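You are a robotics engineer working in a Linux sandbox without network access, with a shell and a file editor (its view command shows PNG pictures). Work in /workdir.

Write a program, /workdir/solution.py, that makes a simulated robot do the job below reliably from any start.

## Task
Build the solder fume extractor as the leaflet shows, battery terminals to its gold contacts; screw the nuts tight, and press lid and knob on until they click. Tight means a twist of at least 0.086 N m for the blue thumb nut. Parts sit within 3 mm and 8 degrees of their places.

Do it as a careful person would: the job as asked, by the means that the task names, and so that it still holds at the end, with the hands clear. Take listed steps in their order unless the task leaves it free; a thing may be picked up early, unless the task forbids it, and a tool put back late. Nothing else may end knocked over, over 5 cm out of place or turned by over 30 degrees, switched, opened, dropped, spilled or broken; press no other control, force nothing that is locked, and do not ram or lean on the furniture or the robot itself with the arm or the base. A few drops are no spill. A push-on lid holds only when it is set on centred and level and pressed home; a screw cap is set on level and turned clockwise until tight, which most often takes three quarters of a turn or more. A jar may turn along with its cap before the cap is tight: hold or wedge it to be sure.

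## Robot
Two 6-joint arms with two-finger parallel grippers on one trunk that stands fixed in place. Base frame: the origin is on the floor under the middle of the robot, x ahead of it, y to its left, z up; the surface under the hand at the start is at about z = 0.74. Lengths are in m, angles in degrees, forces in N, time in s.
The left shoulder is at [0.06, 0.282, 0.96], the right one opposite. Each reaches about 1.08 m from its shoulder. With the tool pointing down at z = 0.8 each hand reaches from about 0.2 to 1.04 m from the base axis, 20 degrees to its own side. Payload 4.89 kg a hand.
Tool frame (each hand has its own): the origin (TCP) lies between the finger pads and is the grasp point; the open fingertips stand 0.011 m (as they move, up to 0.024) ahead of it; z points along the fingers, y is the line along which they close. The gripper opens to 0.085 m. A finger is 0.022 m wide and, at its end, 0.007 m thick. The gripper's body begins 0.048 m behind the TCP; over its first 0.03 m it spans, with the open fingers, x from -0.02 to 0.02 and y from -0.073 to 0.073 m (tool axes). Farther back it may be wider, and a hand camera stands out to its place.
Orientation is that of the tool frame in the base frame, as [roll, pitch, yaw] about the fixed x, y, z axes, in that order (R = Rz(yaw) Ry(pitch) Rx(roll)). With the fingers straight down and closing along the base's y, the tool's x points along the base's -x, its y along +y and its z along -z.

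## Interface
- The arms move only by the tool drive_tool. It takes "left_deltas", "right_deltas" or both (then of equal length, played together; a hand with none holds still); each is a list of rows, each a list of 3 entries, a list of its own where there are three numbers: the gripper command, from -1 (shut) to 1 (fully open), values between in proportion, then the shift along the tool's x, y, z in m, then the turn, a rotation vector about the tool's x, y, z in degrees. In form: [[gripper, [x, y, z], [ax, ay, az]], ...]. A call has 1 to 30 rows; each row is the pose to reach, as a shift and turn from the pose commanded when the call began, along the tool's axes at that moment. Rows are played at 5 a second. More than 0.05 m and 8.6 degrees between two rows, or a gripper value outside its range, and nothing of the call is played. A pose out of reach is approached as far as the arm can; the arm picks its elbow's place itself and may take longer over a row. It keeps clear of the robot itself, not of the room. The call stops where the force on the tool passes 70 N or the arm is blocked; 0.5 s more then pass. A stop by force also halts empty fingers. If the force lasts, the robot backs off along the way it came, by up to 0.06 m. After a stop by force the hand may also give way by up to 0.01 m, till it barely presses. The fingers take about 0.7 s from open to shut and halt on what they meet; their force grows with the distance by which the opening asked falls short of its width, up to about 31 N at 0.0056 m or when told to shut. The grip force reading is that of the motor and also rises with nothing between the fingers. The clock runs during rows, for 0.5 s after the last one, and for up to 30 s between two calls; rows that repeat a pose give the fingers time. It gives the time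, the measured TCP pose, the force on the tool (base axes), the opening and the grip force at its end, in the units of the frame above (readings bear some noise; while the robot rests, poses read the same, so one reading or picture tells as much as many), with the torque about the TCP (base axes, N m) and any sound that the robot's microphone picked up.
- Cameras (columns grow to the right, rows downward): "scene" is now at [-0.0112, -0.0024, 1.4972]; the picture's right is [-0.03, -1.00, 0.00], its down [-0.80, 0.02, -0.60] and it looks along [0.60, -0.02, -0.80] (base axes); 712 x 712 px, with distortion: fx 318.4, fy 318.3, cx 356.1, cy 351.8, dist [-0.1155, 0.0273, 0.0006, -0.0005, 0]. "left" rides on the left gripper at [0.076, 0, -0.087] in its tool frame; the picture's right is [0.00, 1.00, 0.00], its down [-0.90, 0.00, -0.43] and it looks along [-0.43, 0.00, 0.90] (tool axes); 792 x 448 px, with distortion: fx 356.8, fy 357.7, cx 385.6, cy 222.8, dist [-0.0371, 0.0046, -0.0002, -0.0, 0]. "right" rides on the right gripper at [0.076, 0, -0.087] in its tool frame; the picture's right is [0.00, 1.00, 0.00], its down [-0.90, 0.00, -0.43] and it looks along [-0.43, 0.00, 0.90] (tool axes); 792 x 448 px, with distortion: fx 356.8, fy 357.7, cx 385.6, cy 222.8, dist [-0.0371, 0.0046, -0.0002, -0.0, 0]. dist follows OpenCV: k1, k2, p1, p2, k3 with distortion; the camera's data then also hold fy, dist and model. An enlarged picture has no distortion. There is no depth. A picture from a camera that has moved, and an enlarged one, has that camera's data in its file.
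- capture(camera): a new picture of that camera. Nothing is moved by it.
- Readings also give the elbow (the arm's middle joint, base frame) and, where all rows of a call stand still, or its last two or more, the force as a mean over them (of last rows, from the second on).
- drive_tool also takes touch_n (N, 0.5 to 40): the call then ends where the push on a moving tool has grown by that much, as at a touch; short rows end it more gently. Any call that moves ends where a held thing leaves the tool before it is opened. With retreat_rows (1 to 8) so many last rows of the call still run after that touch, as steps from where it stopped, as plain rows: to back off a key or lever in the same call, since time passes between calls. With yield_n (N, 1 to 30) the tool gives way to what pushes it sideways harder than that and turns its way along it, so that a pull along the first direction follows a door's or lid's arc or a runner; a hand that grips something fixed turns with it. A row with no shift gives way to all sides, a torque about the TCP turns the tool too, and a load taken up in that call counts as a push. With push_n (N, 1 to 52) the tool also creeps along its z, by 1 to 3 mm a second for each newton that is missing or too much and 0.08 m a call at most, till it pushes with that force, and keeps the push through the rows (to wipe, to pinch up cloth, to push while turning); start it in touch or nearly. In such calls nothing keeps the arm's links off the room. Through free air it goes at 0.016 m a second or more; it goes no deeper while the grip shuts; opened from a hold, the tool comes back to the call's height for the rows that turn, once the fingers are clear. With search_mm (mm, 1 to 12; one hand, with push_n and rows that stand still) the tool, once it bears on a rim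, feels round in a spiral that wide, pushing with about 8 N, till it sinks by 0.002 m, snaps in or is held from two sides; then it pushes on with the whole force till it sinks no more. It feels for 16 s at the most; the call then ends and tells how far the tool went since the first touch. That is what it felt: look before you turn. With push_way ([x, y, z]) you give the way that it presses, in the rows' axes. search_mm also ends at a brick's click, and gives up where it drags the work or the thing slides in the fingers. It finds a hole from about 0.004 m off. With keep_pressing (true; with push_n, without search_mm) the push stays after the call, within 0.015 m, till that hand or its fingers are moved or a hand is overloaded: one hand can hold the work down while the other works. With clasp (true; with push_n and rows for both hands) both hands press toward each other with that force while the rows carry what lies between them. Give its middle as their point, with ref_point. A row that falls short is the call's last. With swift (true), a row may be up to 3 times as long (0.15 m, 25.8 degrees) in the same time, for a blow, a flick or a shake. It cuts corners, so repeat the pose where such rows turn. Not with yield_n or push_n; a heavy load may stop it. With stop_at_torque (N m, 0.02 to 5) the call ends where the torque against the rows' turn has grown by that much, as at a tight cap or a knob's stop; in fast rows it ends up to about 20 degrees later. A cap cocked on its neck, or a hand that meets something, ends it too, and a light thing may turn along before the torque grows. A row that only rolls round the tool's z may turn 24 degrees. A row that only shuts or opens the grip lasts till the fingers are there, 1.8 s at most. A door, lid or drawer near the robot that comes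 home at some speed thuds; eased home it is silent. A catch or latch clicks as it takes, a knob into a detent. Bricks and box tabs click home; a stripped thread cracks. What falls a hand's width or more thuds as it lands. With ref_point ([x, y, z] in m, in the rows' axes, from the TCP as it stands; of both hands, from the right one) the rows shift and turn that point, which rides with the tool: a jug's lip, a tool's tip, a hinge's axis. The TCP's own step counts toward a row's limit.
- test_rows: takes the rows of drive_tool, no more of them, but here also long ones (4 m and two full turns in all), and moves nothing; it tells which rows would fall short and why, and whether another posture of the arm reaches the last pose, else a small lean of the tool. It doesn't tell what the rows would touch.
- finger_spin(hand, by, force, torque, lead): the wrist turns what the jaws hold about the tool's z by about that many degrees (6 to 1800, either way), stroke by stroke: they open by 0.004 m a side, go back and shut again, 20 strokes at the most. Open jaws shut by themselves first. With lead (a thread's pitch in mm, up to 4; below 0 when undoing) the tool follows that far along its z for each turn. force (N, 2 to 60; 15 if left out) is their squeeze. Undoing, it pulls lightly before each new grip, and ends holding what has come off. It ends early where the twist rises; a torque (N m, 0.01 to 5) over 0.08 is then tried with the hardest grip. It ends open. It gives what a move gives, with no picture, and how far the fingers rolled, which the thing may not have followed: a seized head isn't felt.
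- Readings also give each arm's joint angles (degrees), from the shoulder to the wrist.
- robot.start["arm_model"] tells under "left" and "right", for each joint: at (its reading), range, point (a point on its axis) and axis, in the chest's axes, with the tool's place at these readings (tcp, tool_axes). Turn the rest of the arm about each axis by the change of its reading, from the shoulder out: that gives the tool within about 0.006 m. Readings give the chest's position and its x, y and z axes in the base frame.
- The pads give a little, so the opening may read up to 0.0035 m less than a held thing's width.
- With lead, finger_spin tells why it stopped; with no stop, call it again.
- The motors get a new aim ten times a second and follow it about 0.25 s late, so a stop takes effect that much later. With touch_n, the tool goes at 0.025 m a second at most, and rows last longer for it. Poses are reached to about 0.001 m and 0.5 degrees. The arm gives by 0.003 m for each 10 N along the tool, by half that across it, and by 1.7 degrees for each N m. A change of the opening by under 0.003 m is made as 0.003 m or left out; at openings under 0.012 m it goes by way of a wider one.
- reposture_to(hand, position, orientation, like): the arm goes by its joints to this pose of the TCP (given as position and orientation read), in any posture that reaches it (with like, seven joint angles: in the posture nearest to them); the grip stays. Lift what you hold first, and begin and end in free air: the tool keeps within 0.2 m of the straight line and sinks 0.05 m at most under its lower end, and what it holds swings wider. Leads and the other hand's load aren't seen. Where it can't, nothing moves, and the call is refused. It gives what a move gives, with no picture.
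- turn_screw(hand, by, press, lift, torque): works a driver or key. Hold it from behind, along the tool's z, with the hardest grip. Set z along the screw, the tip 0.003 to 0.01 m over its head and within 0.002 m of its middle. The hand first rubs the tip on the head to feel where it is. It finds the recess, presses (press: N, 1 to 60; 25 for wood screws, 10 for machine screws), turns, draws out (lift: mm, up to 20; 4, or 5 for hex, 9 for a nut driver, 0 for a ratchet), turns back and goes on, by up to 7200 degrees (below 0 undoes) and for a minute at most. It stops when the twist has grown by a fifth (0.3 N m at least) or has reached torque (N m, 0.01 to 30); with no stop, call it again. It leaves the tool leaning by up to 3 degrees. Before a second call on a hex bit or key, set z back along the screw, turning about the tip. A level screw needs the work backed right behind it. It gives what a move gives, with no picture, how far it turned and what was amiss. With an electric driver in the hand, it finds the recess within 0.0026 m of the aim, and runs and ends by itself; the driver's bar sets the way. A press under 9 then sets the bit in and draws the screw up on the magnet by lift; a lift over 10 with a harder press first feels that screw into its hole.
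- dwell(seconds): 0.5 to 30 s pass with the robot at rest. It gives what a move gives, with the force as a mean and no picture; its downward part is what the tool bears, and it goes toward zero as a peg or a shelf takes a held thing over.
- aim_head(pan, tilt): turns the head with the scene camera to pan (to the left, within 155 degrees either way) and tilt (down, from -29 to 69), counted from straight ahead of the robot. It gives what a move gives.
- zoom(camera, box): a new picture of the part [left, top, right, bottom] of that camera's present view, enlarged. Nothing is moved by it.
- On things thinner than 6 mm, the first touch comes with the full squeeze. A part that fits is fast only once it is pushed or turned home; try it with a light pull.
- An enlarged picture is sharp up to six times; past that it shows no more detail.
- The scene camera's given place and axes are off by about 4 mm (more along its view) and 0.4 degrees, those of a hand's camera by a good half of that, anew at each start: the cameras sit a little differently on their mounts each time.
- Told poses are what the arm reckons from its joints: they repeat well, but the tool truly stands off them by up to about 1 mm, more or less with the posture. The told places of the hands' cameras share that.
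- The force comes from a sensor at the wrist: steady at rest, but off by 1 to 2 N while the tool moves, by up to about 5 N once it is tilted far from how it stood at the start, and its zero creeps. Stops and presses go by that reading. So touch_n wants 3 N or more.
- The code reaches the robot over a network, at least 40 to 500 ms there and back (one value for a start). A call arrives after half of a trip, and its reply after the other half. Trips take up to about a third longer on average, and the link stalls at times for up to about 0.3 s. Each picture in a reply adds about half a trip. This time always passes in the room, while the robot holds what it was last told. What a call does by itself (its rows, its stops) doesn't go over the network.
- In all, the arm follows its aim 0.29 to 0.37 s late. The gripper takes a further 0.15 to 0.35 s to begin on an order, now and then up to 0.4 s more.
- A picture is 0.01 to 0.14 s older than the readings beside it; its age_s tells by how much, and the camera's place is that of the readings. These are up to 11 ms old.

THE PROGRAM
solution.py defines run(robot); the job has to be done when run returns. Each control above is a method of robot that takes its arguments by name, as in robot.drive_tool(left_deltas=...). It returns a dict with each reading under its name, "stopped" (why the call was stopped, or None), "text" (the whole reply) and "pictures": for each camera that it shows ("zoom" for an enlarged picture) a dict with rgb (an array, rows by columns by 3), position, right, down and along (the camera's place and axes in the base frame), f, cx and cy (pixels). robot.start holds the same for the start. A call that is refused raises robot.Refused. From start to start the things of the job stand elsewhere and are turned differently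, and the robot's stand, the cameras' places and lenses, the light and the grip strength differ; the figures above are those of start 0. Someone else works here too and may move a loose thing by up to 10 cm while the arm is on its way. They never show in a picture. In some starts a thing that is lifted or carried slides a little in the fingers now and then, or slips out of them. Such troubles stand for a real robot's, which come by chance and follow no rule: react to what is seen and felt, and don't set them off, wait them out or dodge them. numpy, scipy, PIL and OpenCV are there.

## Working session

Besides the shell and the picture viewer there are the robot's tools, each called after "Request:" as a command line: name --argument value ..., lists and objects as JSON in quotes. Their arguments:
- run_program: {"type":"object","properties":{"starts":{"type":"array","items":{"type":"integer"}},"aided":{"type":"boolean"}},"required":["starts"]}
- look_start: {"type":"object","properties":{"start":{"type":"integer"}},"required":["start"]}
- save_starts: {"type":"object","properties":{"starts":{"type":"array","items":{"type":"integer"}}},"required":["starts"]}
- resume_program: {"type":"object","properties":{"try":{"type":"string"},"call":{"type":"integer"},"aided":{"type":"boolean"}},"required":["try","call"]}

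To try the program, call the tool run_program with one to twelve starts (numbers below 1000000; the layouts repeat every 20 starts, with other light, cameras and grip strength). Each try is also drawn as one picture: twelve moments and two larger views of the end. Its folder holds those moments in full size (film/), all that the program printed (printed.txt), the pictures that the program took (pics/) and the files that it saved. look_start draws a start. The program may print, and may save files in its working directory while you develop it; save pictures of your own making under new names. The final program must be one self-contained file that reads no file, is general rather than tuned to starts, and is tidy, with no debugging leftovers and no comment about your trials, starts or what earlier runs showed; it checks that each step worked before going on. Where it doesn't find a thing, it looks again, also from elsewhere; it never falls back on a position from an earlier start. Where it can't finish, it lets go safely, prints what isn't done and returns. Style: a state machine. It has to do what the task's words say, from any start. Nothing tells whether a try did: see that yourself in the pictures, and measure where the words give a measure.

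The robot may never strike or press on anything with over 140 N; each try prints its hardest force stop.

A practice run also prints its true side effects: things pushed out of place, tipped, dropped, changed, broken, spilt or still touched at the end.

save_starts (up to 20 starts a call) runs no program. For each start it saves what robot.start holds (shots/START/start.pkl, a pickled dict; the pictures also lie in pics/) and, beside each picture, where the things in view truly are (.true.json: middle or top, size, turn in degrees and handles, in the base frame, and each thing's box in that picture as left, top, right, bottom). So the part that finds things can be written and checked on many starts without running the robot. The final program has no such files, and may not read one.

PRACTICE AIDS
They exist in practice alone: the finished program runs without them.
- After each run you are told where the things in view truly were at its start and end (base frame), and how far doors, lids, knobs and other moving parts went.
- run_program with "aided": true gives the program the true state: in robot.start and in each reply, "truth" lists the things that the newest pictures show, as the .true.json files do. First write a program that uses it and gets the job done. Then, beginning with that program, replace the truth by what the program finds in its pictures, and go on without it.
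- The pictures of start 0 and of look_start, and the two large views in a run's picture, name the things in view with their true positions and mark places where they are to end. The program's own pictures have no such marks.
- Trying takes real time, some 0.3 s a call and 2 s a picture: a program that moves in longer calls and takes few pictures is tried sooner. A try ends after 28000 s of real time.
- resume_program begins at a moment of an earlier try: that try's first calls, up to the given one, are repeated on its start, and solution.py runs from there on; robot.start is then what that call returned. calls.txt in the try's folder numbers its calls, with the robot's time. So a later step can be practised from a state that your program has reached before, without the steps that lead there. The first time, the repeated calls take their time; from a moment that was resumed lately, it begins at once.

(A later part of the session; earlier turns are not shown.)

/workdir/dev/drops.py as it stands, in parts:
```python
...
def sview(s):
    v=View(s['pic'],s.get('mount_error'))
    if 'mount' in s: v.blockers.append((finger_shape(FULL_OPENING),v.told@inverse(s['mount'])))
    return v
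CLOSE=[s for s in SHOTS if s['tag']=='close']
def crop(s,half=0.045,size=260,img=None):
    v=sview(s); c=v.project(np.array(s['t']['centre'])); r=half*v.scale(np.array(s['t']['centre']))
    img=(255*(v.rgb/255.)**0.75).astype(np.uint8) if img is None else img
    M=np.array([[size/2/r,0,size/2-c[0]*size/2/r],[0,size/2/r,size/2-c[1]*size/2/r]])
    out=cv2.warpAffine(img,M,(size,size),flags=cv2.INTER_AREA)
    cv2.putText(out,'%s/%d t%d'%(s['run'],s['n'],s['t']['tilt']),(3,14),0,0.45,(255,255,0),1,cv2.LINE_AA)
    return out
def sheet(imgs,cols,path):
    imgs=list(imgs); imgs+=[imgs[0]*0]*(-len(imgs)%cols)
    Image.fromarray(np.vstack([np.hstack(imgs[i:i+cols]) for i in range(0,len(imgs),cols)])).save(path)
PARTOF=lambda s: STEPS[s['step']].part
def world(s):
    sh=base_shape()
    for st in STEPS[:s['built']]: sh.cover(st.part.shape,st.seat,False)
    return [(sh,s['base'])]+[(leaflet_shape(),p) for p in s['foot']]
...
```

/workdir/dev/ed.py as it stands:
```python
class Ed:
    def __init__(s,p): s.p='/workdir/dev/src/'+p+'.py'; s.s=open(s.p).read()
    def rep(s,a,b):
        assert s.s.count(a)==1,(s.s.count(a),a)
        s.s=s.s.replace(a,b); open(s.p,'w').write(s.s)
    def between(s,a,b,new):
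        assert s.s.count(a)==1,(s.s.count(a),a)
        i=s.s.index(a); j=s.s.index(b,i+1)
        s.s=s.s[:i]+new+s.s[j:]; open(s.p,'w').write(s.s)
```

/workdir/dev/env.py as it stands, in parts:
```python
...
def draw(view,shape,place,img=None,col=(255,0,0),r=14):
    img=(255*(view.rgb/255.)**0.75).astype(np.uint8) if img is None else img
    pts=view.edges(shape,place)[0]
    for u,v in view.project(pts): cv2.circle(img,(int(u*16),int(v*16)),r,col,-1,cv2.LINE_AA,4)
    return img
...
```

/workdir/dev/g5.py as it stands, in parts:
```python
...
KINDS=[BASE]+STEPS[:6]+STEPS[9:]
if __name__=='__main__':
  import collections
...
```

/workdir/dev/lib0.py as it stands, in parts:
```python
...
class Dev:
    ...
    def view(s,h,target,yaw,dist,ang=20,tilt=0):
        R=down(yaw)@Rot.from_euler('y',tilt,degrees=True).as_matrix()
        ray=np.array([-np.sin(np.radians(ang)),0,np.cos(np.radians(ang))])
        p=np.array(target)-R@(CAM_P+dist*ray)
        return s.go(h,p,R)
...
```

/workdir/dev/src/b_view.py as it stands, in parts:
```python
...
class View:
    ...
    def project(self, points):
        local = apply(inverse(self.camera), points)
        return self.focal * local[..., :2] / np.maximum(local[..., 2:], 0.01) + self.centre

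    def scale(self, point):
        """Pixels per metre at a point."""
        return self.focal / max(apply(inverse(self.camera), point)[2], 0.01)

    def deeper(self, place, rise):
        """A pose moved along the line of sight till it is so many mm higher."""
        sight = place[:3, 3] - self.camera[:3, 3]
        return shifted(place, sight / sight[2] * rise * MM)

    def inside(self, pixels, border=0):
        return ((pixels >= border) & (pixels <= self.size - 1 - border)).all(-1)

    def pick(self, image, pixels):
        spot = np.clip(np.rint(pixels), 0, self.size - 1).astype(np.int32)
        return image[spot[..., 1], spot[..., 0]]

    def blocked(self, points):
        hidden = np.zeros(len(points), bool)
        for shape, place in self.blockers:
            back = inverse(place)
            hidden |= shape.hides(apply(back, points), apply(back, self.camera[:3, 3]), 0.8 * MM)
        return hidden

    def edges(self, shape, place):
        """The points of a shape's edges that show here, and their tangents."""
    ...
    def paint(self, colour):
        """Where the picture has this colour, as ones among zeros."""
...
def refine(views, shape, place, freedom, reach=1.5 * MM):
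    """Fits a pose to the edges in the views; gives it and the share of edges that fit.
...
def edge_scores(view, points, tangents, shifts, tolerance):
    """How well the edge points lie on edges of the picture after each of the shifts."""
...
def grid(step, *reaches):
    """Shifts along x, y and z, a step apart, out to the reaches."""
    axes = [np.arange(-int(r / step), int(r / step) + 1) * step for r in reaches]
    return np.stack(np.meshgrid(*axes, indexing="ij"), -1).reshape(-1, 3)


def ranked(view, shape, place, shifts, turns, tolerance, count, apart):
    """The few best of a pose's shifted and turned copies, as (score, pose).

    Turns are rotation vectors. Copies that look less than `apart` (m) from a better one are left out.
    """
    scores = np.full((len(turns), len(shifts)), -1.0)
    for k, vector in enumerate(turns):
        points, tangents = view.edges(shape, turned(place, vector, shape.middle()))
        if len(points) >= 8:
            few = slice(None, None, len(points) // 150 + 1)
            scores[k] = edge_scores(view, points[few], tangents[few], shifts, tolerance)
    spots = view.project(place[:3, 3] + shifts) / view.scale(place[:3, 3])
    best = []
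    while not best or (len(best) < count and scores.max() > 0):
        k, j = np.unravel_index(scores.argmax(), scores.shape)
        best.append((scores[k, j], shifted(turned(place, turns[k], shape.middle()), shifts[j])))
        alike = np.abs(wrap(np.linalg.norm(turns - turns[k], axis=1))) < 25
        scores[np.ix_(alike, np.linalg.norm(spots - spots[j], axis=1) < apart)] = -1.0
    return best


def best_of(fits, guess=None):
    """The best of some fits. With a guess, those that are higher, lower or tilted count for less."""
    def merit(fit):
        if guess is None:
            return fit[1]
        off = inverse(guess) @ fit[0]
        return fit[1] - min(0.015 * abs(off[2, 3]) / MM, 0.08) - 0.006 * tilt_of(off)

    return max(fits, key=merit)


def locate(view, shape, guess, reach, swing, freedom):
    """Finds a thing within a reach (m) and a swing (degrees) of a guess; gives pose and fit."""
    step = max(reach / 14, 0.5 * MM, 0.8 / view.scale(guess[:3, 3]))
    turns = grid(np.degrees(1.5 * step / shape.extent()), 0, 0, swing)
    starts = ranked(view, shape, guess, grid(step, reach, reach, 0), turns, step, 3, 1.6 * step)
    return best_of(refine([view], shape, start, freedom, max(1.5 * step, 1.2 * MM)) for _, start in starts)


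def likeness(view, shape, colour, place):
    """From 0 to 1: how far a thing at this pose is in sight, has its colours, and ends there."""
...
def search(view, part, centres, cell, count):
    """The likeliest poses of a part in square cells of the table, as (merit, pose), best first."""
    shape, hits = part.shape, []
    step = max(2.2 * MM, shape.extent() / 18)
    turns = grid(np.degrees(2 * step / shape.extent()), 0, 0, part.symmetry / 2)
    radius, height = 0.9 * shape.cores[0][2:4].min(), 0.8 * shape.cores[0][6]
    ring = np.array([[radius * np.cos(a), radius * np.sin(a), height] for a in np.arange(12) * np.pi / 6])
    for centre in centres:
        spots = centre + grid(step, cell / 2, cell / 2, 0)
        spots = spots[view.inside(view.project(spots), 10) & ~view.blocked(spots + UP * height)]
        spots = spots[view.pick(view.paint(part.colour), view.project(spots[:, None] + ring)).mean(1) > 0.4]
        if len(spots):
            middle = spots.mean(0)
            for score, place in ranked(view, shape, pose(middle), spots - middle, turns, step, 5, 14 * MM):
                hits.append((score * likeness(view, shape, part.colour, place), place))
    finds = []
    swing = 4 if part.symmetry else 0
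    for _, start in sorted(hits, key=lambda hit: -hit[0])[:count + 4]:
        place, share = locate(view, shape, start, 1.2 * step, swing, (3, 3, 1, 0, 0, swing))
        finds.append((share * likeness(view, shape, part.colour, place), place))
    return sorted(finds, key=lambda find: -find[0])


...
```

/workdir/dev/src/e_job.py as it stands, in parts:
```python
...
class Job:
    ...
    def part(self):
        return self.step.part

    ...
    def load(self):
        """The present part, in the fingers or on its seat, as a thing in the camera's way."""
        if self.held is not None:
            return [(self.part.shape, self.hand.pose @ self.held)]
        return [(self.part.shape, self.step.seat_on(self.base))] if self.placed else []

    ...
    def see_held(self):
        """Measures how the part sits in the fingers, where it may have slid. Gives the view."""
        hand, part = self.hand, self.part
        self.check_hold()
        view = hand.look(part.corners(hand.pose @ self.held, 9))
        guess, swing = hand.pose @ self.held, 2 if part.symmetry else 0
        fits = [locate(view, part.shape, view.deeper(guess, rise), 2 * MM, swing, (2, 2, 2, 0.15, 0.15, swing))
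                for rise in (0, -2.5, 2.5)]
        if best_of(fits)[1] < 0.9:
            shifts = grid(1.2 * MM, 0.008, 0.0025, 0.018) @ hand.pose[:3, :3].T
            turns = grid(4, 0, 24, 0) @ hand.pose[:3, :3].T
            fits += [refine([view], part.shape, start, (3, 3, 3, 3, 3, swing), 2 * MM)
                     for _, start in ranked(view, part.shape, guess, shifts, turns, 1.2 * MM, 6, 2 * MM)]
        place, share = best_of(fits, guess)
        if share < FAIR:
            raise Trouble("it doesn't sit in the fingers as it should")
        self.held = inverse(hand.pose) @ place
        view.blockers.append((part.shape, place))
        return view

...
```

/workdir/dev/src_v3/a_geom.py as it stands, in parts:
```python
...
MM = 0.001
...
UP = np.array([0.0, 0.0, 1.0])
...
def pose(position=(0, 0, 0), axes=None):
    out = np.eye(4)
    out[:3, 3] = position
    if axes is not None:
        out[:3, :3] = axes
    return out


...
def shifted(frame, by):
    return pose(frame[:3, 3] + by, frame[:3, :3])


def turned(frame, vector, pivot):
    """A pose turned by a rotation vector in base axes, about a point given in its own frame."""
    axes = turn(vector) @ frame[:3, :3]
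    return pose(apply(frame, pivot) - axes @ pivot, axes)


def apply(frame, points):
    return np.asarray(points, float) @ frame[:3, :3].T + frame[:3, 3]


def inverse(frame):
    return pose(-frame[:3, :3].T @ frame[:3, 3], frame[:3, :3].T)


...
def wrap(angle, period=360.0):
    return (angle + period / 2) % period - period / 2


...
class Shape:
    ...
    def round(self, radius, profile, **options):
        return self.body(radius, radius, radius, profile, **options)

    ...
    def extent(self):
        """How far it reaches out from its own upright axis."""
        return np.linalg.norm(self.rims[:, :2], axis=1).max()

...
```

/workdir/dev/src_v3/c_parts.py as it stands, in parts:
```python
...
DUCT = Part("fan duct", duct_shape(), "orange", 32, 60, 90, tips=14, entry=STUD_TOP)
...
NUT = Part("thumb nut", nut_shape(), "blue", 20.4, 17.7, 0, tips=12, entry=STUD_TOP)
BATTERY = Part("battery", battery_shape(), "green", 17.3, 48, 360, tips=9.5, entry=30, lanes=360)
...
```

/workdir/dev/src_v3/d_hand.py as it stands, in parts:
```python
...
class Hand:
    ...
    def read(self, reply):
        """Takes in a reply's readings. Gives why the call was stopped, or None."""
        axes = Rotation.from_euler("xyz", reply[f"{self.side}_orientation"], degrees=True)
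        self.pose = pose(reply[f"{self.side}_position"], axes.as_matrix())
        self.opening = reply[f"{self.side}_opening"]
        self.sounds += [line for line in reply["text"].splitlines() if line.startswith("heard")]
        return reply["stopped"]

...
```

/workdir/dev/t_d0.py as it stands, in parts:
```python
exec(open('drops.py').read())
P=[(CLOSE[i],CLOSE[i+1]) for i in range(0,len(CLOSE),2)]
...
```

View /workdir/start0/pics/000_scene.png

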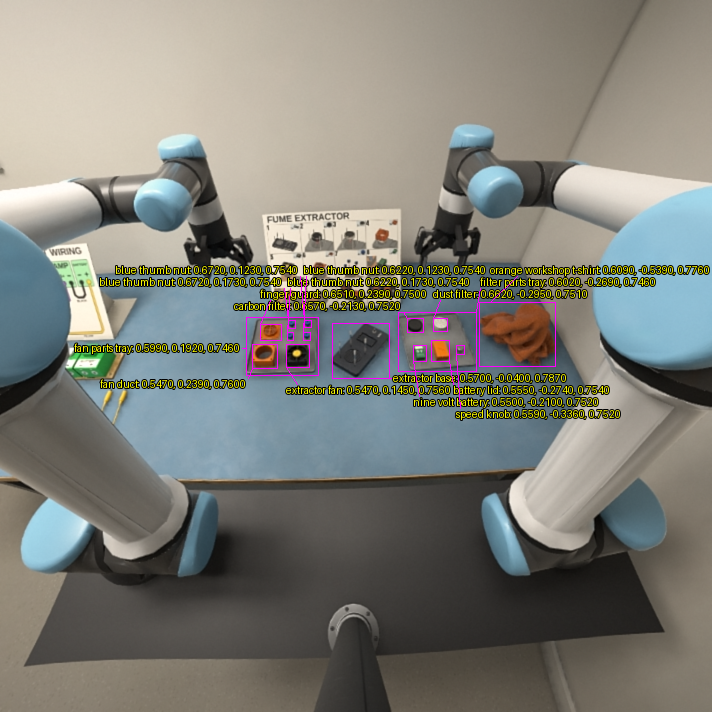

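```bash
cd /workdir/dev; cat > fall.py <<'EOF'
def attitudes(symmetry, step=15):
    """Rotation vectors, about a step apart, for all the ways in which a fallen part can lie."""
    angles = [(360 * k / count, tilt, spin)
              for tilt in range(0, 181, step)
              for count in [int(359 * np.sin(np.radians(tilt)) / step) + 1] for k in range(count)
              for spin in range(0, min(symmetry, 180) or 1, step)]
    return Rotation.from_euler("ZYZ", angles, degrees=True).as_rotvec(degrees=True)


def flips(shape, place):
    """A pose and those in which the shape's first core lies the other way round."""
    return [turned(place, place[:3, :3] @ vector, shape.middle()) for vector in np.eye(4, 3, -1) * 180]


def fit_fallen(views, part, start, reach):
    """Fits a pose freely, trying each way round. Gives (merit, pose)."""
    shape, finds = part.shape, []
    start = refine(views, shape, start, (5, 5, 8, 10, 10, 10), reach)[0]
    for place in flips(shape, start):
        place, share = refine(views, shape, place, (3, 3, 3, 5, 5, 5))
        look = np.mean([likeness(view, shape, part.colour, place) for view in views])
        finds.append((share * look + 0.01 * place[2, 2], place))
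    return max(finds, key=lambda find: find[0])


def search_fallen(view, part, centres, cell, count):
    shape, hits = part.shape, []
    step = max(1.5 * MM, shape.extent() / 12, 2.0 / view.scale(centres[0]))
    turns = attitudes(part.symmetry)
    size = shape.cores[0][2:4].min()
    ball = grid(0.45 * size, size, size, 0)
    for centre in centres:
        spots = centre + grid(step, cell / 2, cell / 2, 0)
        middles = spots + UP * size
        spots = spots[view.inside(view.project(middles), 10) & ~view.blocked(middles)
                      & (view.pick(view.paint(part.colour), view.project(middles[:, None] + ball)).mean(1) > 0.25)]
        if len(spots):
            middle = spots.mean(0)
            for score, place in ranked(view, shape, pose(middle + UP * size - shape.middle()), spots - middle, turns, step, 20, 2 * step):
                hits.append((score * max(likeness(view, shape, part.colour, p) for p in flips(shape, place)), place))
    hits = sorted(hits, key=lambda hit: -hit[0])[:count + 6]
    return sorted((fit_fallen([view], part, start, 1.5 * step) for _, start in hits), key=lambda find: -find[0])


def triangulate(views, part, place):
    first, second = views
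    shape = part.shape
    shifts = np.array([first.deeper(place, rise)[:3, 3] for rise in np.arange(-30, 30, 0.7)]) - place[:3, 3]
    start = ranked(second, shape, place, shifts, np.zeros((1, 3)), 1.2 * MM, 1, MM)[0][1]
    return fit_fallen(views, part, start, 2.5 * MM)
EOF
cat > t_f1.py <<'EOF'
exec(open('drops.py').read()); exec(open('fall.py').read())
from multiprocessing import Pool
P=[(CLOSE[i],CLOSE[i+1]) for i in range(0,len(CLOSE),2)]
def job(k):
    A,B=P[k]; part=PARTOF(A); t0=time.time(); rnd=np.random.default_rng(k)
    V=[sview(A),sview(B)]
    for v in V: v.blockers+=world(A)
    c=np.array(A['t']['centre']); size=part.shape.cores[0][2:4].min()
    centre=c+rnd.uniform(-1,1,3)*[.006,.006,.008]-UP*size
    F=[]
    for W in (V,V[::-1]):
        F+=[triangulate(W,part,p) for m,p in search_fallen(W[0],part,[centre],0.04,0)[:3]]
    F.sort(key=lambda f:-f[0])
    return k,F,time.time()-t0
def report(res):
  good=0; ms=[]
  for k,F,dt in res:
    A,B=P[k]; part=PARTOF(A); c=np.array(A['t']['centre'])
    def err(p):
        tl=np.degrees(np.arccos(np.clip(p[2,2],-1,1))); e=abs(tl-A['t']['tilt'])
        if part is DUCT: e=min(e,abs(180-tl-A['t']['tilt']))
        return np.linalg.norm(apply(p,UP*part.height/2*MM)-c)*1000,e,tl
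    if not F: print(k,A['run'],A['n'],part.name,'none'); continue
    d,e,tl=err(F[0][1]); ok=d<3 and e<6; good+=ok
    if ok: ms.append(F[0][0])
    if not ok or F[0][0]<0.6: print(k,A['run'],A['n'],part.name,'t',A['t']['tilt'],'OK ' if ok else 'BAD','%.2f d%.1f tilt %d'%(F[0][0],d,tl),'right ones:',['%.2f'%m for m,p in F if err(p)[0]<3 and err(p)[1]<6][:2],'%.0fs'%dt)
  print(good,'of',len(res),'merit',np.percentile(ms,[0,10,50]).round(2),'time',np.percentile([r[2] for r in res],[50,90,100]).round())
if __name__=='__main__':
    ks=[int(a) for a in sys.argv[1:]] or range(len(P))
    with Pool(2) as pool: res=pool.map(job,ks,1)
    pickle.dump(res,open('v/f1.pkl','wb')); report(res)
EOF
OMP_NUM_THREADS=1 timeout 570 python3 t_f1.py $(seq 0 3 101)
```

```text
3 60 216 thumb nut t 90 BAD 0.51 d4.7 tilt 17 right ones: [] 6s
9 61 211 thumb nut t 180 BAD 0.85 d18.8 tilt 0 right ones: [] 6s
12 61 272 speed knob t 180 BAD 0.53 d3.5 tilt 158 right ones: [] 6s
21 62 178 thumb nut t 90 BAD 0.53 d0.8 tilt 140 right ones: [] 5s
33 64 161 thumb nut t 90 BAD 0.59 d12.3 tilt 12 right ones: [] 5s
36 64 210 battery lid t 166 BAD 0.73 d1.2 tilt 13 right ones: ['0.71', '0.71'] 20s
51 66 118 thumb nut t 90 BAD 0.52 d7.8 tilt 13 right ones: [] 5s
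54 66 170 thumb nut t 90 BAD 0.58 d6.6 tilt 27 right ones: [] 5s
66 67 201 speed knob t 92 BAD 0.72 d8.1 tilt 69 right ones: [] 6s
99 71 142 battery t 90 BAD 0.53 d10.0 tilt 177 right ones: [] 17s
24 of 34 merit [0.63 0.69 0.92] time [ 6. 17. 20.]
```

```bash
cd /workdir/dev; cat > t_f2.py <<'EOF'
exec(open('drops.py').read())
P=[(CLOSE[i],CLOSE[i+1]) for i in range(0,len(CLOSE),2)]
res={k:F for k,F,dt in pickle.load(open('v/f1.pkl','rb'))}
imgs=[]
for k in map(int,sys.argv[1:]):
    for s in P[k]:
        part=PARTOF(s); v=sview(s); v.blockers+=world(s)
        imgs.append(crop(s,half=max(0.022,part.shape.extent()*1.3),size=250,img=draw(v,part.shape,res[k][0][1],r=8) if res[k] else None))
sheet(imgs,6,'v/a.png')
EOF
python3 t_f2.py 3 9 12 21 33 36 51 66 99
```

```text
(no output)
```

View /workdir/dev/v/a.png

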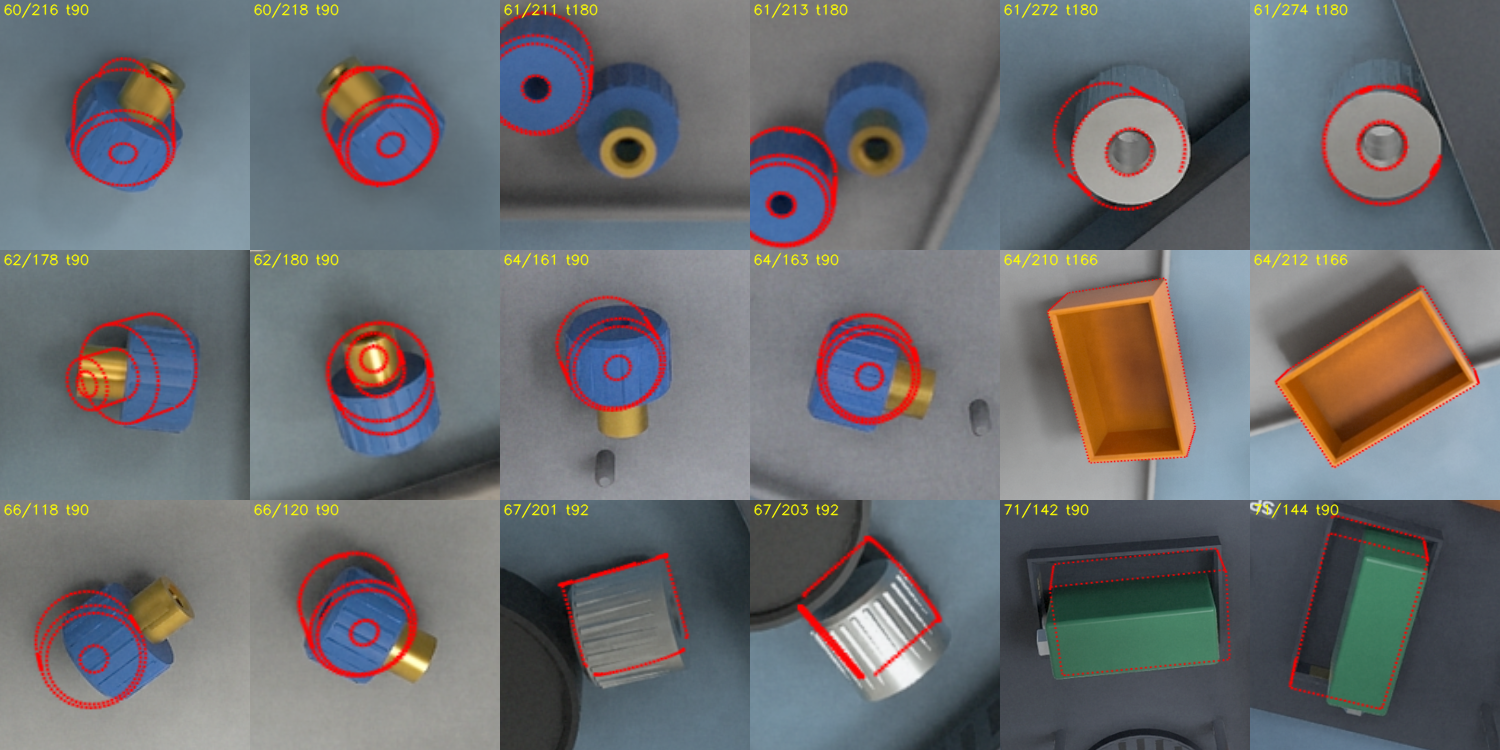

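```bash
cd /workdir/dev; cat > e2.py <<'EOF'
from ed import Ed
e=Ed('b_view')
e.between('def ranked(view,','def best_of(','''def ranked(views, shape, place, shifts, turns, tolerance, count, apart):
    """The few best of a pose's shifted and turned copies, as (score, pose).

    Turns are rotation vectors. Copies that look less than `apart` (m) from a better one are left out.
    """
    scores = np.zeros((len(turns), len(shifts)))
    for (k, vector), view in product(enumerate(turns), views):
        points, tangents = view.edges(shape, turned(place, vector, shape.middle()))
        few = slice(None, None, len(points) // 150 + 1)
        scores[k] += edge_scores(view, points[few], tangents[few], shifts, tolerance) if len(points) > 7 else -1
    spots = views[0].project(place[:3, 3] + shifts) / views[0].scale(place[:3, 3])
    best = []
    while not best or (len(best) < count and scores.max() > 0):
        k, j = np.unravel_index(scores.argmax(), scores.shape)
        best.append((scores[k, j], shifted(turned(place, turns[k], shape.middle()), shifts[j])))
        alike = np.abs(wrap(np.linalg.norm(turns - turns[k], axis=1))) < 25
        scores[np.ix_(alike, np.linalg.norm(spots - spots[j], axis=1) < apart)] = -1.0
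    return best


''')
e.rep("starts = ranked(view, shape, guess,","starts = ranked([view], shape, guess,")
e.rep("in ranked(view, shape, pose(middle)","in ranked([view], shape, pose(middle)")
Ed('e_job').rep("in ranked(view, part.shape, guess,","in ranked([view], part.shape, guess,")
EOF
python3 e2.py
cat > fall.py <<'EOF'
def attitudes(tilt, symmetry, step=15):
    """Rotation vectors, about a step apart, for all the ways in which a part can lie at this tilt."""
    count = int(359 * np.sin(np.radians(tilt)) / step) + 1
    angles = [(360 * k / count, tilt, spin) for k in range(count)
              for spin in range(0, min(symmetry, 180) or 1, step)]
    return Rotation.from_euler("ZYZ", angles, degrees=True).as_rotvec(degrees=True)


def flips(shape, place):
    """A pose and those in which the shape's first core lies the other way round."""
    return [turned(place, place[:3, :3] @ vector, shape.middle()) for vector in np.eye(4, 3, -1) * 180]


def search_fallen(views, part, centre, reaches):
    shape = part.shape
    step = max(1.5 * MM, shape.extent() / 12, 2.0 / views[0].scale(centre))
    size = shape.cores[0][2:4].min()
    spots = centre + grid(step, *reaches)
    for view in views:
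        paint = view.pick(view.paint(part.colour), view.project(spots[:, None] + grid(0.45 * size, size, size, 0)))
        spots = spots[(paint.mean(1) > 0.25) & view.inside(view.project(spots), 10) & ~view.blocked(spots)]
    if not len(spots):
        return []

    def look(place):
        return np.mean([likeness(view, shape, part.colour, place) for view in views])

    hits, middle = [], spots.mean(0)
    for tilt in range(0, 181, 15):
        for _, start in ranked(views, shape, pose(middle - shape.middle()), spots - middle,
                               attitudes(tilt, part.symmetry), step, 3, 2 * step):
            place, share = refine(views, shape, start, (3, 3, 3, 8, 8, 8), 1.5 * step)
            hits.append((share * max(map(look, flips(shape, place))), place))
    finds = []
    for _, start in sorted(hits, key=lambda hit: -hit[0])[:4]:
        for place in flips(shape, start):
            place, share = refine(views, shape, place, (3, 3, 3, 5, 5, 5))
            finds.append((share * look(place) + 0.01 * place[2, 2], place))
    return sorted(finds, key=lambda find: -find[0])
EOF
python3 - <<'EOF'
s=open('t_f1.py').read()
i=s.index("    centre=c+"); j=s.index("    return k,F")
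s=s[:i]+"    centre=c+rnd.uniform(-1,1,3)*[.004,.004,.008]\n    F=search_fallen(V,part,centre,(.012,.012,.015))\n"+s[j:]
open('t_f1.py','w').write(s)
EOF
OMP_NUM_THREADS=1 timeout 570 python3 t_f1.py $(seq 0 3 101)
```

```text
9 61 211 thumb nut t 180 BAD 0.57 d5.8 tilt 0 right ones: ['0.53', '0.53'] 12s
36 64 210 battery lid t 166 BAD 0.73 d1.2 tilt 13 right ones: ['0.73', '0.73'] 53s
32 of 34 merit [0.6  0.66 0.89] time [22. 55. 81.]
```

```bash
cd /workdir/dev; OMP_NUM_THREADS=1 python3 t_f1.py > v/f1.txt 2>&1; cat v/f1.txt
```

```text
Still running in the background as job /tmp/bash_jobs.1000/335970f313e0 (pid 5033).
```

```bash
cd /workdir/dev; cat v/f1.txt
```

```text
4 60 233 battery t 90 BAD 0.31 d16.6 tilt 83 right ones: [] 19s
7 61 178 thumb nut t 90 OK  0.58 d0.5 tilt 88 right ones: ['0.58', '0.58'] 17s
9 61 211 thumb nut t 180 BAD 0.57 d5.8 tilt 0 right ones: ['0.53', '0.53'] 17s
10 61 236 battery t 90 BAD 0.55 d3.2 tilt 150 right ones: ['0.32', '0.30'] 80s
11 61 256 battery lid t 180 BAD 1.00 d2.0 tilt 0 right ones: ['0.84', '0.84'] 62s
13 62 36 carbon filter t 7 BAD 0.48 d4.7 tilt 12 right ones: ['0.41', '0.41'] 14s
25 63 98 battery lid t 180 BAD 1.00 d1.6 tilt 0 right ones: ['0.89', '0.89'] 60s
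26 64 36 carbon filter t 0 BAD 0.31 d6.9 tilt 155 right ones: [] 10s
35 64 194 battery t 90 BAD 0.46 d4.0 tilt 173 right ones: ['0.38', '0.38'] 77s
36 64 210 battery lid t 166 BAD 0.73 d1.2 tilt 13 right ones: ['0.73', '0.73'] 57s
37 65 37 carbon filter t 0 BAD 0.46 d2.2 tilt 9 right ones: [] 10s
41 65 127 thumb nut none
53 66 151 thumb nut t 180 BAD 0.67 d7.1 tilt 0 right ones: ['0.64', '0.64'] 13s
56 66 204 battery lid t 180 BAD 0.98 d1.7 tilt 0 right ones: ['0.78', '0.78'] 82s
64 67 168 battery t 180 BAD 0.82 d3.6 tilt 177 right ones: ['0.82', '0.82'] 76s
73 69 36 carbon filter t 0 BAD 0.88 d1.4 tilt 179 right ones: ['0.86', '0.86'] 13s
74 69 52 dust filter t 147 BAD 0.90 d2.6 tilt 32 right ones: ['0.69', '0.69'] 13s
82 69 205 battery t 90 BAD 0.68 d5.4 tilt 166 right ones: ['0.64', '0.63'] 54s
85 70 36 carbon filter t 0 BAD 0.79 d1.0 tilt 174 right ones: ['0.76', '0.76'] 11s
84 of 102 merit [0.58 0.67 0.89] time [ 19.  59. 108.]
```

```bash
cd /workdir/dev; python3 t_f2.py 4 10 11 13 26 35 37 41 53 64 73 74 82 85 56
```

```text
(no output)
```

View /workdir/dev/v/a.png

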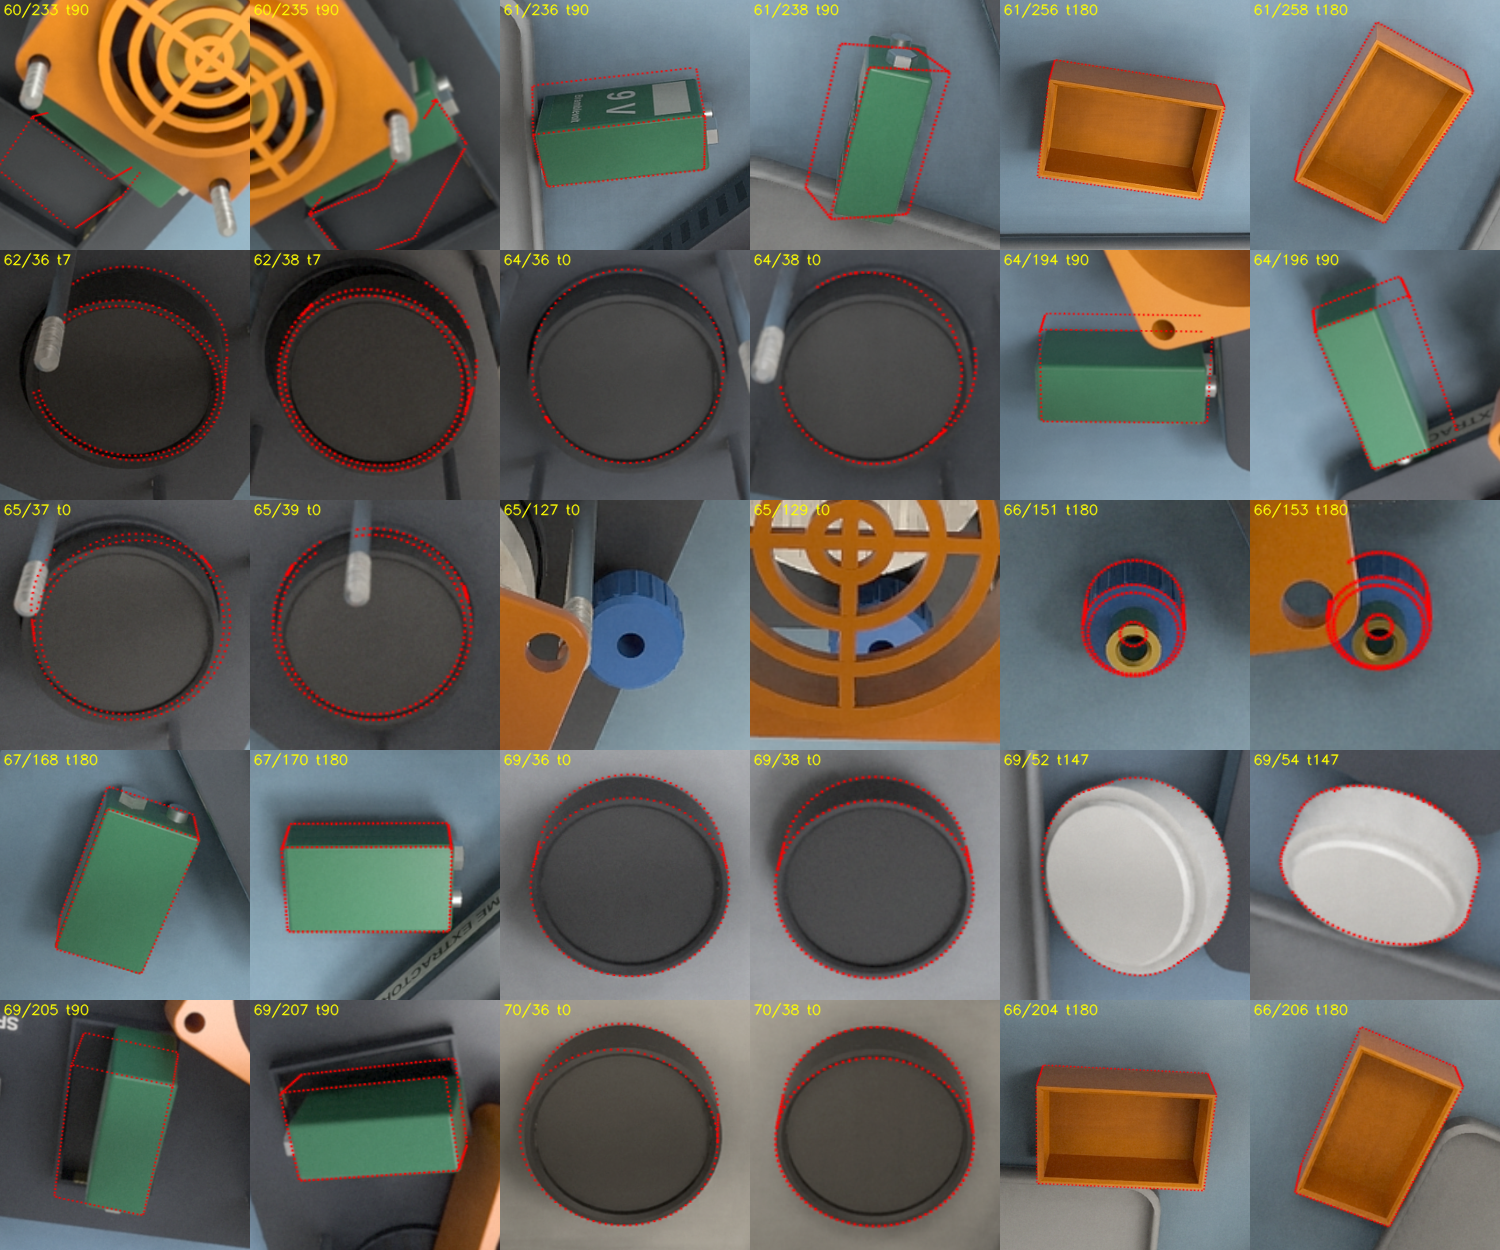

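```bash
cd /workdir/dev; cat > t_f3.py <<'EOF'
exec(open('t_f1.py').read().split("if __name__")[0])
res={k:F for k,F,dt in pickle.load(open('v/f1.pkl','rb'))}
def err(k,p):
    A=P[k][0]; part=PARTOF(A); tl=np.degrees(np.arccos(np.clip(p[2,2],-1,1)))
    return np.linalg.norm(apply(p,UP*part.height/2*MM)-A['t']['centre'])*1000,abs(tl-A['t']['tilt'])
RIGHT={k:[p for m,p in F if err(k,p)[0]<3.7 and err(k,p)[1]<6][:1] for k,F in res.items()}
RIGHT={k:v[0] for k,v in RIGHT.items() if v}
pickle.dump(RIGHT,open('v/right.pkl','wb'))
for name in sys.argv[1:]:
  for k,p in RIGHT.items():
    A,B=P[k]; part=PARTOF(A)
    if part.name!=name: continue
    V=[sview(A),sview(B)]
    for v in V: v.blockers+=world(A)
    out=[]
    for q in flips(part.shape,p)[:4 if part is BATTERY else 2]:
        q,s=refine(V,part.shape,q,(3,3,3,5,5,5)); n=np.mean([len(v.edges(part.shape,q)[0]) for v in V])
        out.append('s%.2f n%3d L%s m%3d'%(s,n,np.round([likeness(v,part.shape,part.colour,q) for v in V],1),(s-.3)*n))
    print('%3d %-8s t%3d'%(k,name[:8],A['t']['tilt']),' | '.join(out))
EOF
OMP_NUM_THREADS=1 python3 t_f3.py "battery lid" battery "carbon filter" "dust filter" "speed knob" "fan" "finger guard"
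```

```text
  5 battery  t 12 s0.70 n168 L[1. 1.] m 67 | s0.36 n353 L[1. 1.] m 19
 11 battery  t180 s0.86 n371 L[1. 1.] m207 | s0.99 n178 L[1. 1.] m122
 23 battery  t  0 s1.00 n178 L[1. 1.] m124 | s0.72 n385 L[1. 1.] m162
 25 battery  t180 s0.90 n385 L[1. 1.] m232 | s0.99 n178 L[1. 1.] m123
 36 battery  t166 s0.77 n385 L[1. 1.] m181 | s0.72 n178 L[1. 1.] m 75
 56 battery  t180 s0.81 n371 L[1. 1.] m187 | s0.97 n178 L[1. 1.] m118
 65 battery  t  0 s0.98 n178 L[1. 1.] m120 | s0.66 n385 L[1. 1.] m139
 72 battery  t  0 s1.00 n178 L[1. 1.] m124 | s0.62 n348 L[1. 1.] m112
 83 battery  t  0 s0.83 n178 L[1. 1.] m 95 | s0.57 n385 L[1. 1.] m103
 94 battery  t  0 s0.93 n178 L[1. 1.] m112 | s0.59 n362 L[1. 1.] m106
100 battery  t 90 s1.00 n161 L[1. 1.] m113 | s0.82 n251 L[1. 1.] m129
 10 battery  t 90 s0.84 n181 L[0.4 0.4] m 98 | s0.84 n183 L[0.4 0.4] m 98 | s0.82 n183 L[0.4 0.4] m 94 | s0.84 n181 L[0.4 0.4] m 98
 22 battery  t  0 s0.90 n188 L[1. 1.] m112 | s0.90 n177 L[0.4 0.4] m106 | s0.90 n177 L[0.4 0.4] m106 | s0.78 n188 L[0.7 0.7] m 91
 35 battery  t 90 s0.68 n181 L[0.7 0.4] m 69 | s0.60 n183 L[0.4 0.4] m 55 | s0.64 n183 L[0.4 0.4] m 61 | s0.68 n181 L[0.7 0.4] m 69
 45 battery  t  0 s0.92 n188 L[1. 1.] m116 | s0.85 n177 L[0.4 0.4] m 97 | s0.85 n177 L[0.4 0.4] m 97 | s0.82 n188 L[0.7 0.7] m 98
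 55 battery  t  0 s0.83 n187 L[1. 1.] m 99 | s0.81 n184 L[0.4 0.4] m 94 | s0.82 n184 L[0.4 0.4] m 94 | s0.70 n187 L[0.7 0.7] m 74
 64 battery  t180 s0.83 n183 L[1. 1.] m 97 | s0.59 n188 L[0.4 0.4] m 53 | s0.61 n188 L[0.4 0.4] m 59 | s0.83 n183 L[1. 1.] m 97
 71 battery  t180 s0.80 n177 L[1. 1.] m 88 | s0.60 n188 L[0.4 0.4] m 56 | s0.58 n188 L[0.4 0.4] m 52 | s0.80 n177 L[1. 1.] m 88
 82 battery  t 90 s0.86 n191 L[0.5 1. ] m106 | s0.77 n159 L[0.4 0.4] m 75 | s0.82 n184 L[0.4 0.4] m 96 | s0.86 n191 L[0.4 1. ] m106
 93 battery  t  0 s0.83 n188 L[1. 1.] m 99 | s0.70 n172 L[0.4 0.4] m 69 | s0.70 n172 L[0.4 0.4] m 69 | s0.73 n188 L[0.7 0.7] m 80
 99 battery  t 90 s0.87 n181 L[1.  0.5] m102 | s0.81 n183 L[0.4 0.4] m 92 | s0.84 n183 L[0.4 0.4] m 98 | s0.87 n181 L[1.  0.5] m102
 13 carbon f t  7 s0.72 n220 L[0.4 0.7] m 91 | s0.68 n133 L[0.4 0.7] m 50
 58 carbon f t  0 s0.92 n248 L[1. 1.] m153 | s0.93 n157 L[1. 1.] m 98
 73 carbon f t  0 s0.85 n248 L[1. 1.] m135 | s0.89 n156 L[1. 1.] m 92
 85 carbon f t  0 s0.76 n249 L[1. 1.] m115 | s0.79 n158 L[1. 1.] m 77
 14 dust fil t  0 s0.95 n112 L[1.  0.7] m 72 | s0.65 n274 L[1.  0.7] m 95
 27 dust fil t 61 s0.87 n156 L[1. 1.] m 89 | s0.50 n282 L[1. 1.] m 57
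 38 dust fil t  0 s0.99 n111 L[1. 1.] m 76 | s0.61 n272 L[1. 1.] m 83
 47 dust fil t  0 s0.99 n111 L[1. 1.] m 76 | s0.70 n273 L[1. 1.] m108
 59 dust fil t  0 s0.99 n106 L[1. 1.] m 73 | s0.68 n247 L[1. 1.] m 94
 74 dust fil t147 s0.69 n275 L[1. 1.] m106 | s0.87 n114 L[1. 1.] m 64
 86 dust fil t  0 s1.00 n 98 L[1. 1.] m 68 | s0.69 n236 L[1. 1.] m 93
  6 speed kn t  0 s0.74 n248 L[1. 1.] m110 | s0.47 n183 L[1. 1.] m 31
 12 speed kn t180 s0.91 n157 L[1. 1.] m 96 | s0.49 n225 L[1. 1.] m 43
 24 speed kn t  0 s0.89 n246 L[1. 1.] m145 | s0.58 n183 L[1.  0.9] m 51
 46 speed kn t  0 s0.71 n250 L[1. 1.] m101 | s0.48 n182 L[1. 1.] m 32
 57 speed kn t  0 s0.91 n252 L[1. 1.] m153 | s0.63 n183 L[1. 1.] m 60
 66 speed kn t 92 s0.76 n200 L[1. 1.] m 91 | s0.57 n199 L[1. 1.] m 53
 84 speed kn t180 s0.84 n182 L[1.  0.7] m 97 | s0.47 n244 L[1.  0.7] m 40
 95 speed kn t 92 s0.83 n199 L[1. 1.] m105 | s0.59 n194 L[1. 1.] m 56
101 speed kn t  0 s0.90 n248 L[1.  0.8] m149 | s0.63 n182 L[1.  0.7] m 60
 16 fan      t  0 s0.94 n420 L[1. 1.] m268 | s0.91 n419 L[0.4 0.4] m257
 29 fan      t  0 s0.95 n498 L[1. 1.] m326 | s0.95 n483 L[0.4 0.4] m311
 49 fan      t169 s0.94 n500 L[1. 1.] m322 | s0.88 n497 L[0.4 0.4] m290
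 61 fan      t  0 s0.95 n498 L[1. 1.] m323 | s0.93 n483 L[0.4 0.4] m306
 76 fan      t  0 s0.96 n498 L[1. 1.] m329 | s0.92 n483 L[0.4 0.4] m299
 97 fan      t 90 s0.83 n485 L[1. 1.] m256 | s0.81 n481 L[0.4 0.4] m245
 17 finger g t  0 s0.96 n634 L[1. 1.] m416 | s0.78 n378 L[1. 1.] m180
 30 finger g t164 s0.96 n378 L[1. 1.] m251 | s0.59 n627 L[1. 1.] m184
 40 finger g t  0 s0.95 n634 L[1. 1.] m413 | s0.81 n394 L[1. 1.] m200
 50 finger g t  0 s0.96 n634 L[1. 1.] m419 | s0.82 n394 L[1. 1.] m204
 62 finger g t 28 s0.87 n627 L[1. 1.] m355 | s0.66 n357 L[1. 1.] m130
 77 finger g t  0 s0.98 n634 L[1. 1.] m432 | s0.77 n361 L[1. 1.] m169
 88 finger g t  0 s0.97 n539 L[1. 1.] m363 | s0.69 n268 L[0.9 0.9] m103
 98 finger g t 28 s0.88 n634 L[1. 1.] m365 | s0.62 n358 L[1. 1.] m112
```

```bash
cd /workdir/dev; cat > t_f4.py <<'EOF'
exec(open('t_f1.py').read().split("if __name__")[0])
RIGHT=pickle.load(open('v/right.pkl','rb'))
def detail(view,shape,place):
    pts,tan=view.edges(shape,place)
    loc=apply(inverse(place),pts); x,y,hx,hy,r,*_=shape.cores[0]
    over=np.abs(loc[:,:2]-[x,y])-[hx-r,hy-r]
    aside=np.linalg.norm(np.maximum(over,0),axis=1)+np.minimum(over.max(1),0)-r
    m=aside<-1.2*MM
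    if m.sum()<8: return 0,0
    return m.sum(),edge_scores(view,pts[m],tan[m],np.zeros((1,3)),0.2*MM)[0]
for name in sys.argv[1:]:
  for k,p in RIGHT.items():
    A,B=P[k]; part=PARTOF(A)
    if part.name!=name or (part is NUT and A['t']['tilt']==90): continue
    V=[sview(A),sview(B)]
    for v in V: v.blockers+=world(A)
    out=[]
    for q in flips(part.shape,p)[:2]:
        q,s=refine(V,part.shape,q,(3,3,3,5,5,5)); d=np.array([detail(v,part.shape,q) for v in V])
        out.append('s%.2f n%3d e%.2f'%(s,*d.mean(0)))
    print('%3d %-8s t%3d'%(k,name[:8],A['t']['tilt']),' | '.join(out))
EOF
OMP_NUM_THREADS=1 python3 t_f4.py "battery lid" "carbon filter" "dust filter" "speed knob" "thumb nut"
```

```text
  5 battery  t 12 s0.70 n  0 e0.00 | s0.36 n134 e0.27
 11 battery  t180 s0.86 n134 e0.89 | s0.99 n  0 e0.00
 23 battery  t  0 s1.00 n  0 e0.00 | s0.72 n134 e0.02
 25 battery  t180 s0.90 n134 e0.97 | s0.99 n  0 e0.00
 36 battery  t166 s0.77 n134 e0.97 | s0.72 n  0 e0.00
 56 battery  t180 s0.81 n134 e0.82 | s0.97 n  0 e0.00
 65 battery  t  0 s0.98 n  0 e0.00 | s0.66 n134 e0.00
 72 battery  t  0 s1.00 n  0 e0.00 | s0.62 n134 e0.06
 83 battery  t  0 s0.83 n  0 e0.00 | s0.57 n134 e0.04
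 94 battery  t  0 s0.93 n  0 e0.00 | s0.59 n134 e0.01
100 battery  t 90 s1.00 n  0 e0.00 | s0.82 n 67 e0.20
 13 carbon f t  7 s0.72 n 85 e0.78 | s0.68 n  0 e0.00
 58 carbon f t  0 s0.92 n 92 e0.78 | s0.93 n  0 e0.00
 73 carbon f t  0 s0.85 n 92 e0.87 | s0.89 n  0 e0.00
 85 carbon f t  0 s0.76 n 92 e0.74 | s0.79 n  0 e0.00
 14 dust fil t  0 s0.95 n  0 e0.00 | s0.65 n123 e0.02
 27 dust fil t 61 s0.87 n 45 e0.97 | s0.50 n127 e0.37
 38 dust fil t  0 s0.99 n  0 e0.00 | s0.61 n122 e0.04
 47 dust fil t  0 s0.99 n  0 e0.00 | s0.70 n122 e0.04
 59 dust fil t  0 s0.99 n  0 e0.00 | s0.68 n108 e0.08
 74 dust fil t147 s0.69 n125 e0.63 | s0.87 n  4 e0.51
 86 dust fil t  0 s1.00 n  0 e0.00 | s0.69 n107 e0.07
  6 speed kn t  0 s0.74 n136 e0.75 | s0.47 n 32 e0.00
 12 speed kn t180 s0.91 n 32 e0.66 | s0.49 n136 e0.38
 24 speed kn t  0 s0.89 n136 e0.94 | s0.58 n 32 e-0.01
 46 speed kn t  0 s0.71 n136 e0.68 | s0.48 n 32 e0.00
 57 speed kn t  0 s0.91 n136 e0.81 | s0.63 n 32 e0.00
 66 speed kn t 92 s0.76 n 99 e0.75 | s0.57 n 98 e0.28
 84 speed kn t180 s0.84 n 32 e0.78 | s0.47 n136 e0.40
 95 speed kn t 92 s0.83 n 99 e0.67 | s0.59 n 98 e0.40
101 speed kn t  0 s0.90 n136 e1.01 | s0.63 n 32 e0.00
  1 thumb nu t180 s0.88 n 95 e0.92 | s0.64 n 20 e0.14
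  9 thumb nu t180 s0.82 n 95 e0.92 | s0.63 n 20 e0.08
 18 thumb nu t180 s0.87 n 94 e0.93 | s0.67 n 20 e0.04
 20 thumb nu t180 s0.83 n 95 e0.91 | s0.67 n 20 e0.08
 31 thumb nu t180 s0.87 n 95 e0.91 | s0.67 n 20 e0.01
 42 thumb nu t180 s0.88 n 95 e0.93 | s0.68 n 20 e0.07
 43 thumb nu t  0 s0.91 n 20 e1.04 | s0.61 n 95 e0.05
 52 thumb nu t  0 s0.87 n 20 e1.04 | s0.63 n 95 e0.07
 53 thumb nu t180 s0.83 n 95 e0.90 | s0.66 n 20 e0.11
 63 thumb nu t  0 s0.76 n 20 e1.02 | s0.56 n 95 e0.08
 67 thumb nu t  0 s0.90 n 20 e1.04 | s0.61 n 95 e0.06
 68 thumb nu t  7 s0.82 n 20 e1.02 | s0.49 n 94 e0.05
 78 thumb nu t  0 s0.90 n 20 e1.05 | s0.62 n 95 e0.08
 80 thumb nu t180 s0.86 n 95 e0.92 | s0.64 n 20 e0.12
 81 thumb nu t  5 s0.87 n 22 e1.01 | s0.62 n 95 e0.08
 91 thumb nu t180 s0.87 n 95 e0.89 | s0.68 n 20 e0.09
 92 thumb nu t180 s0.76 n 95 e0.87 | s0.64 n 20 e0.12
```

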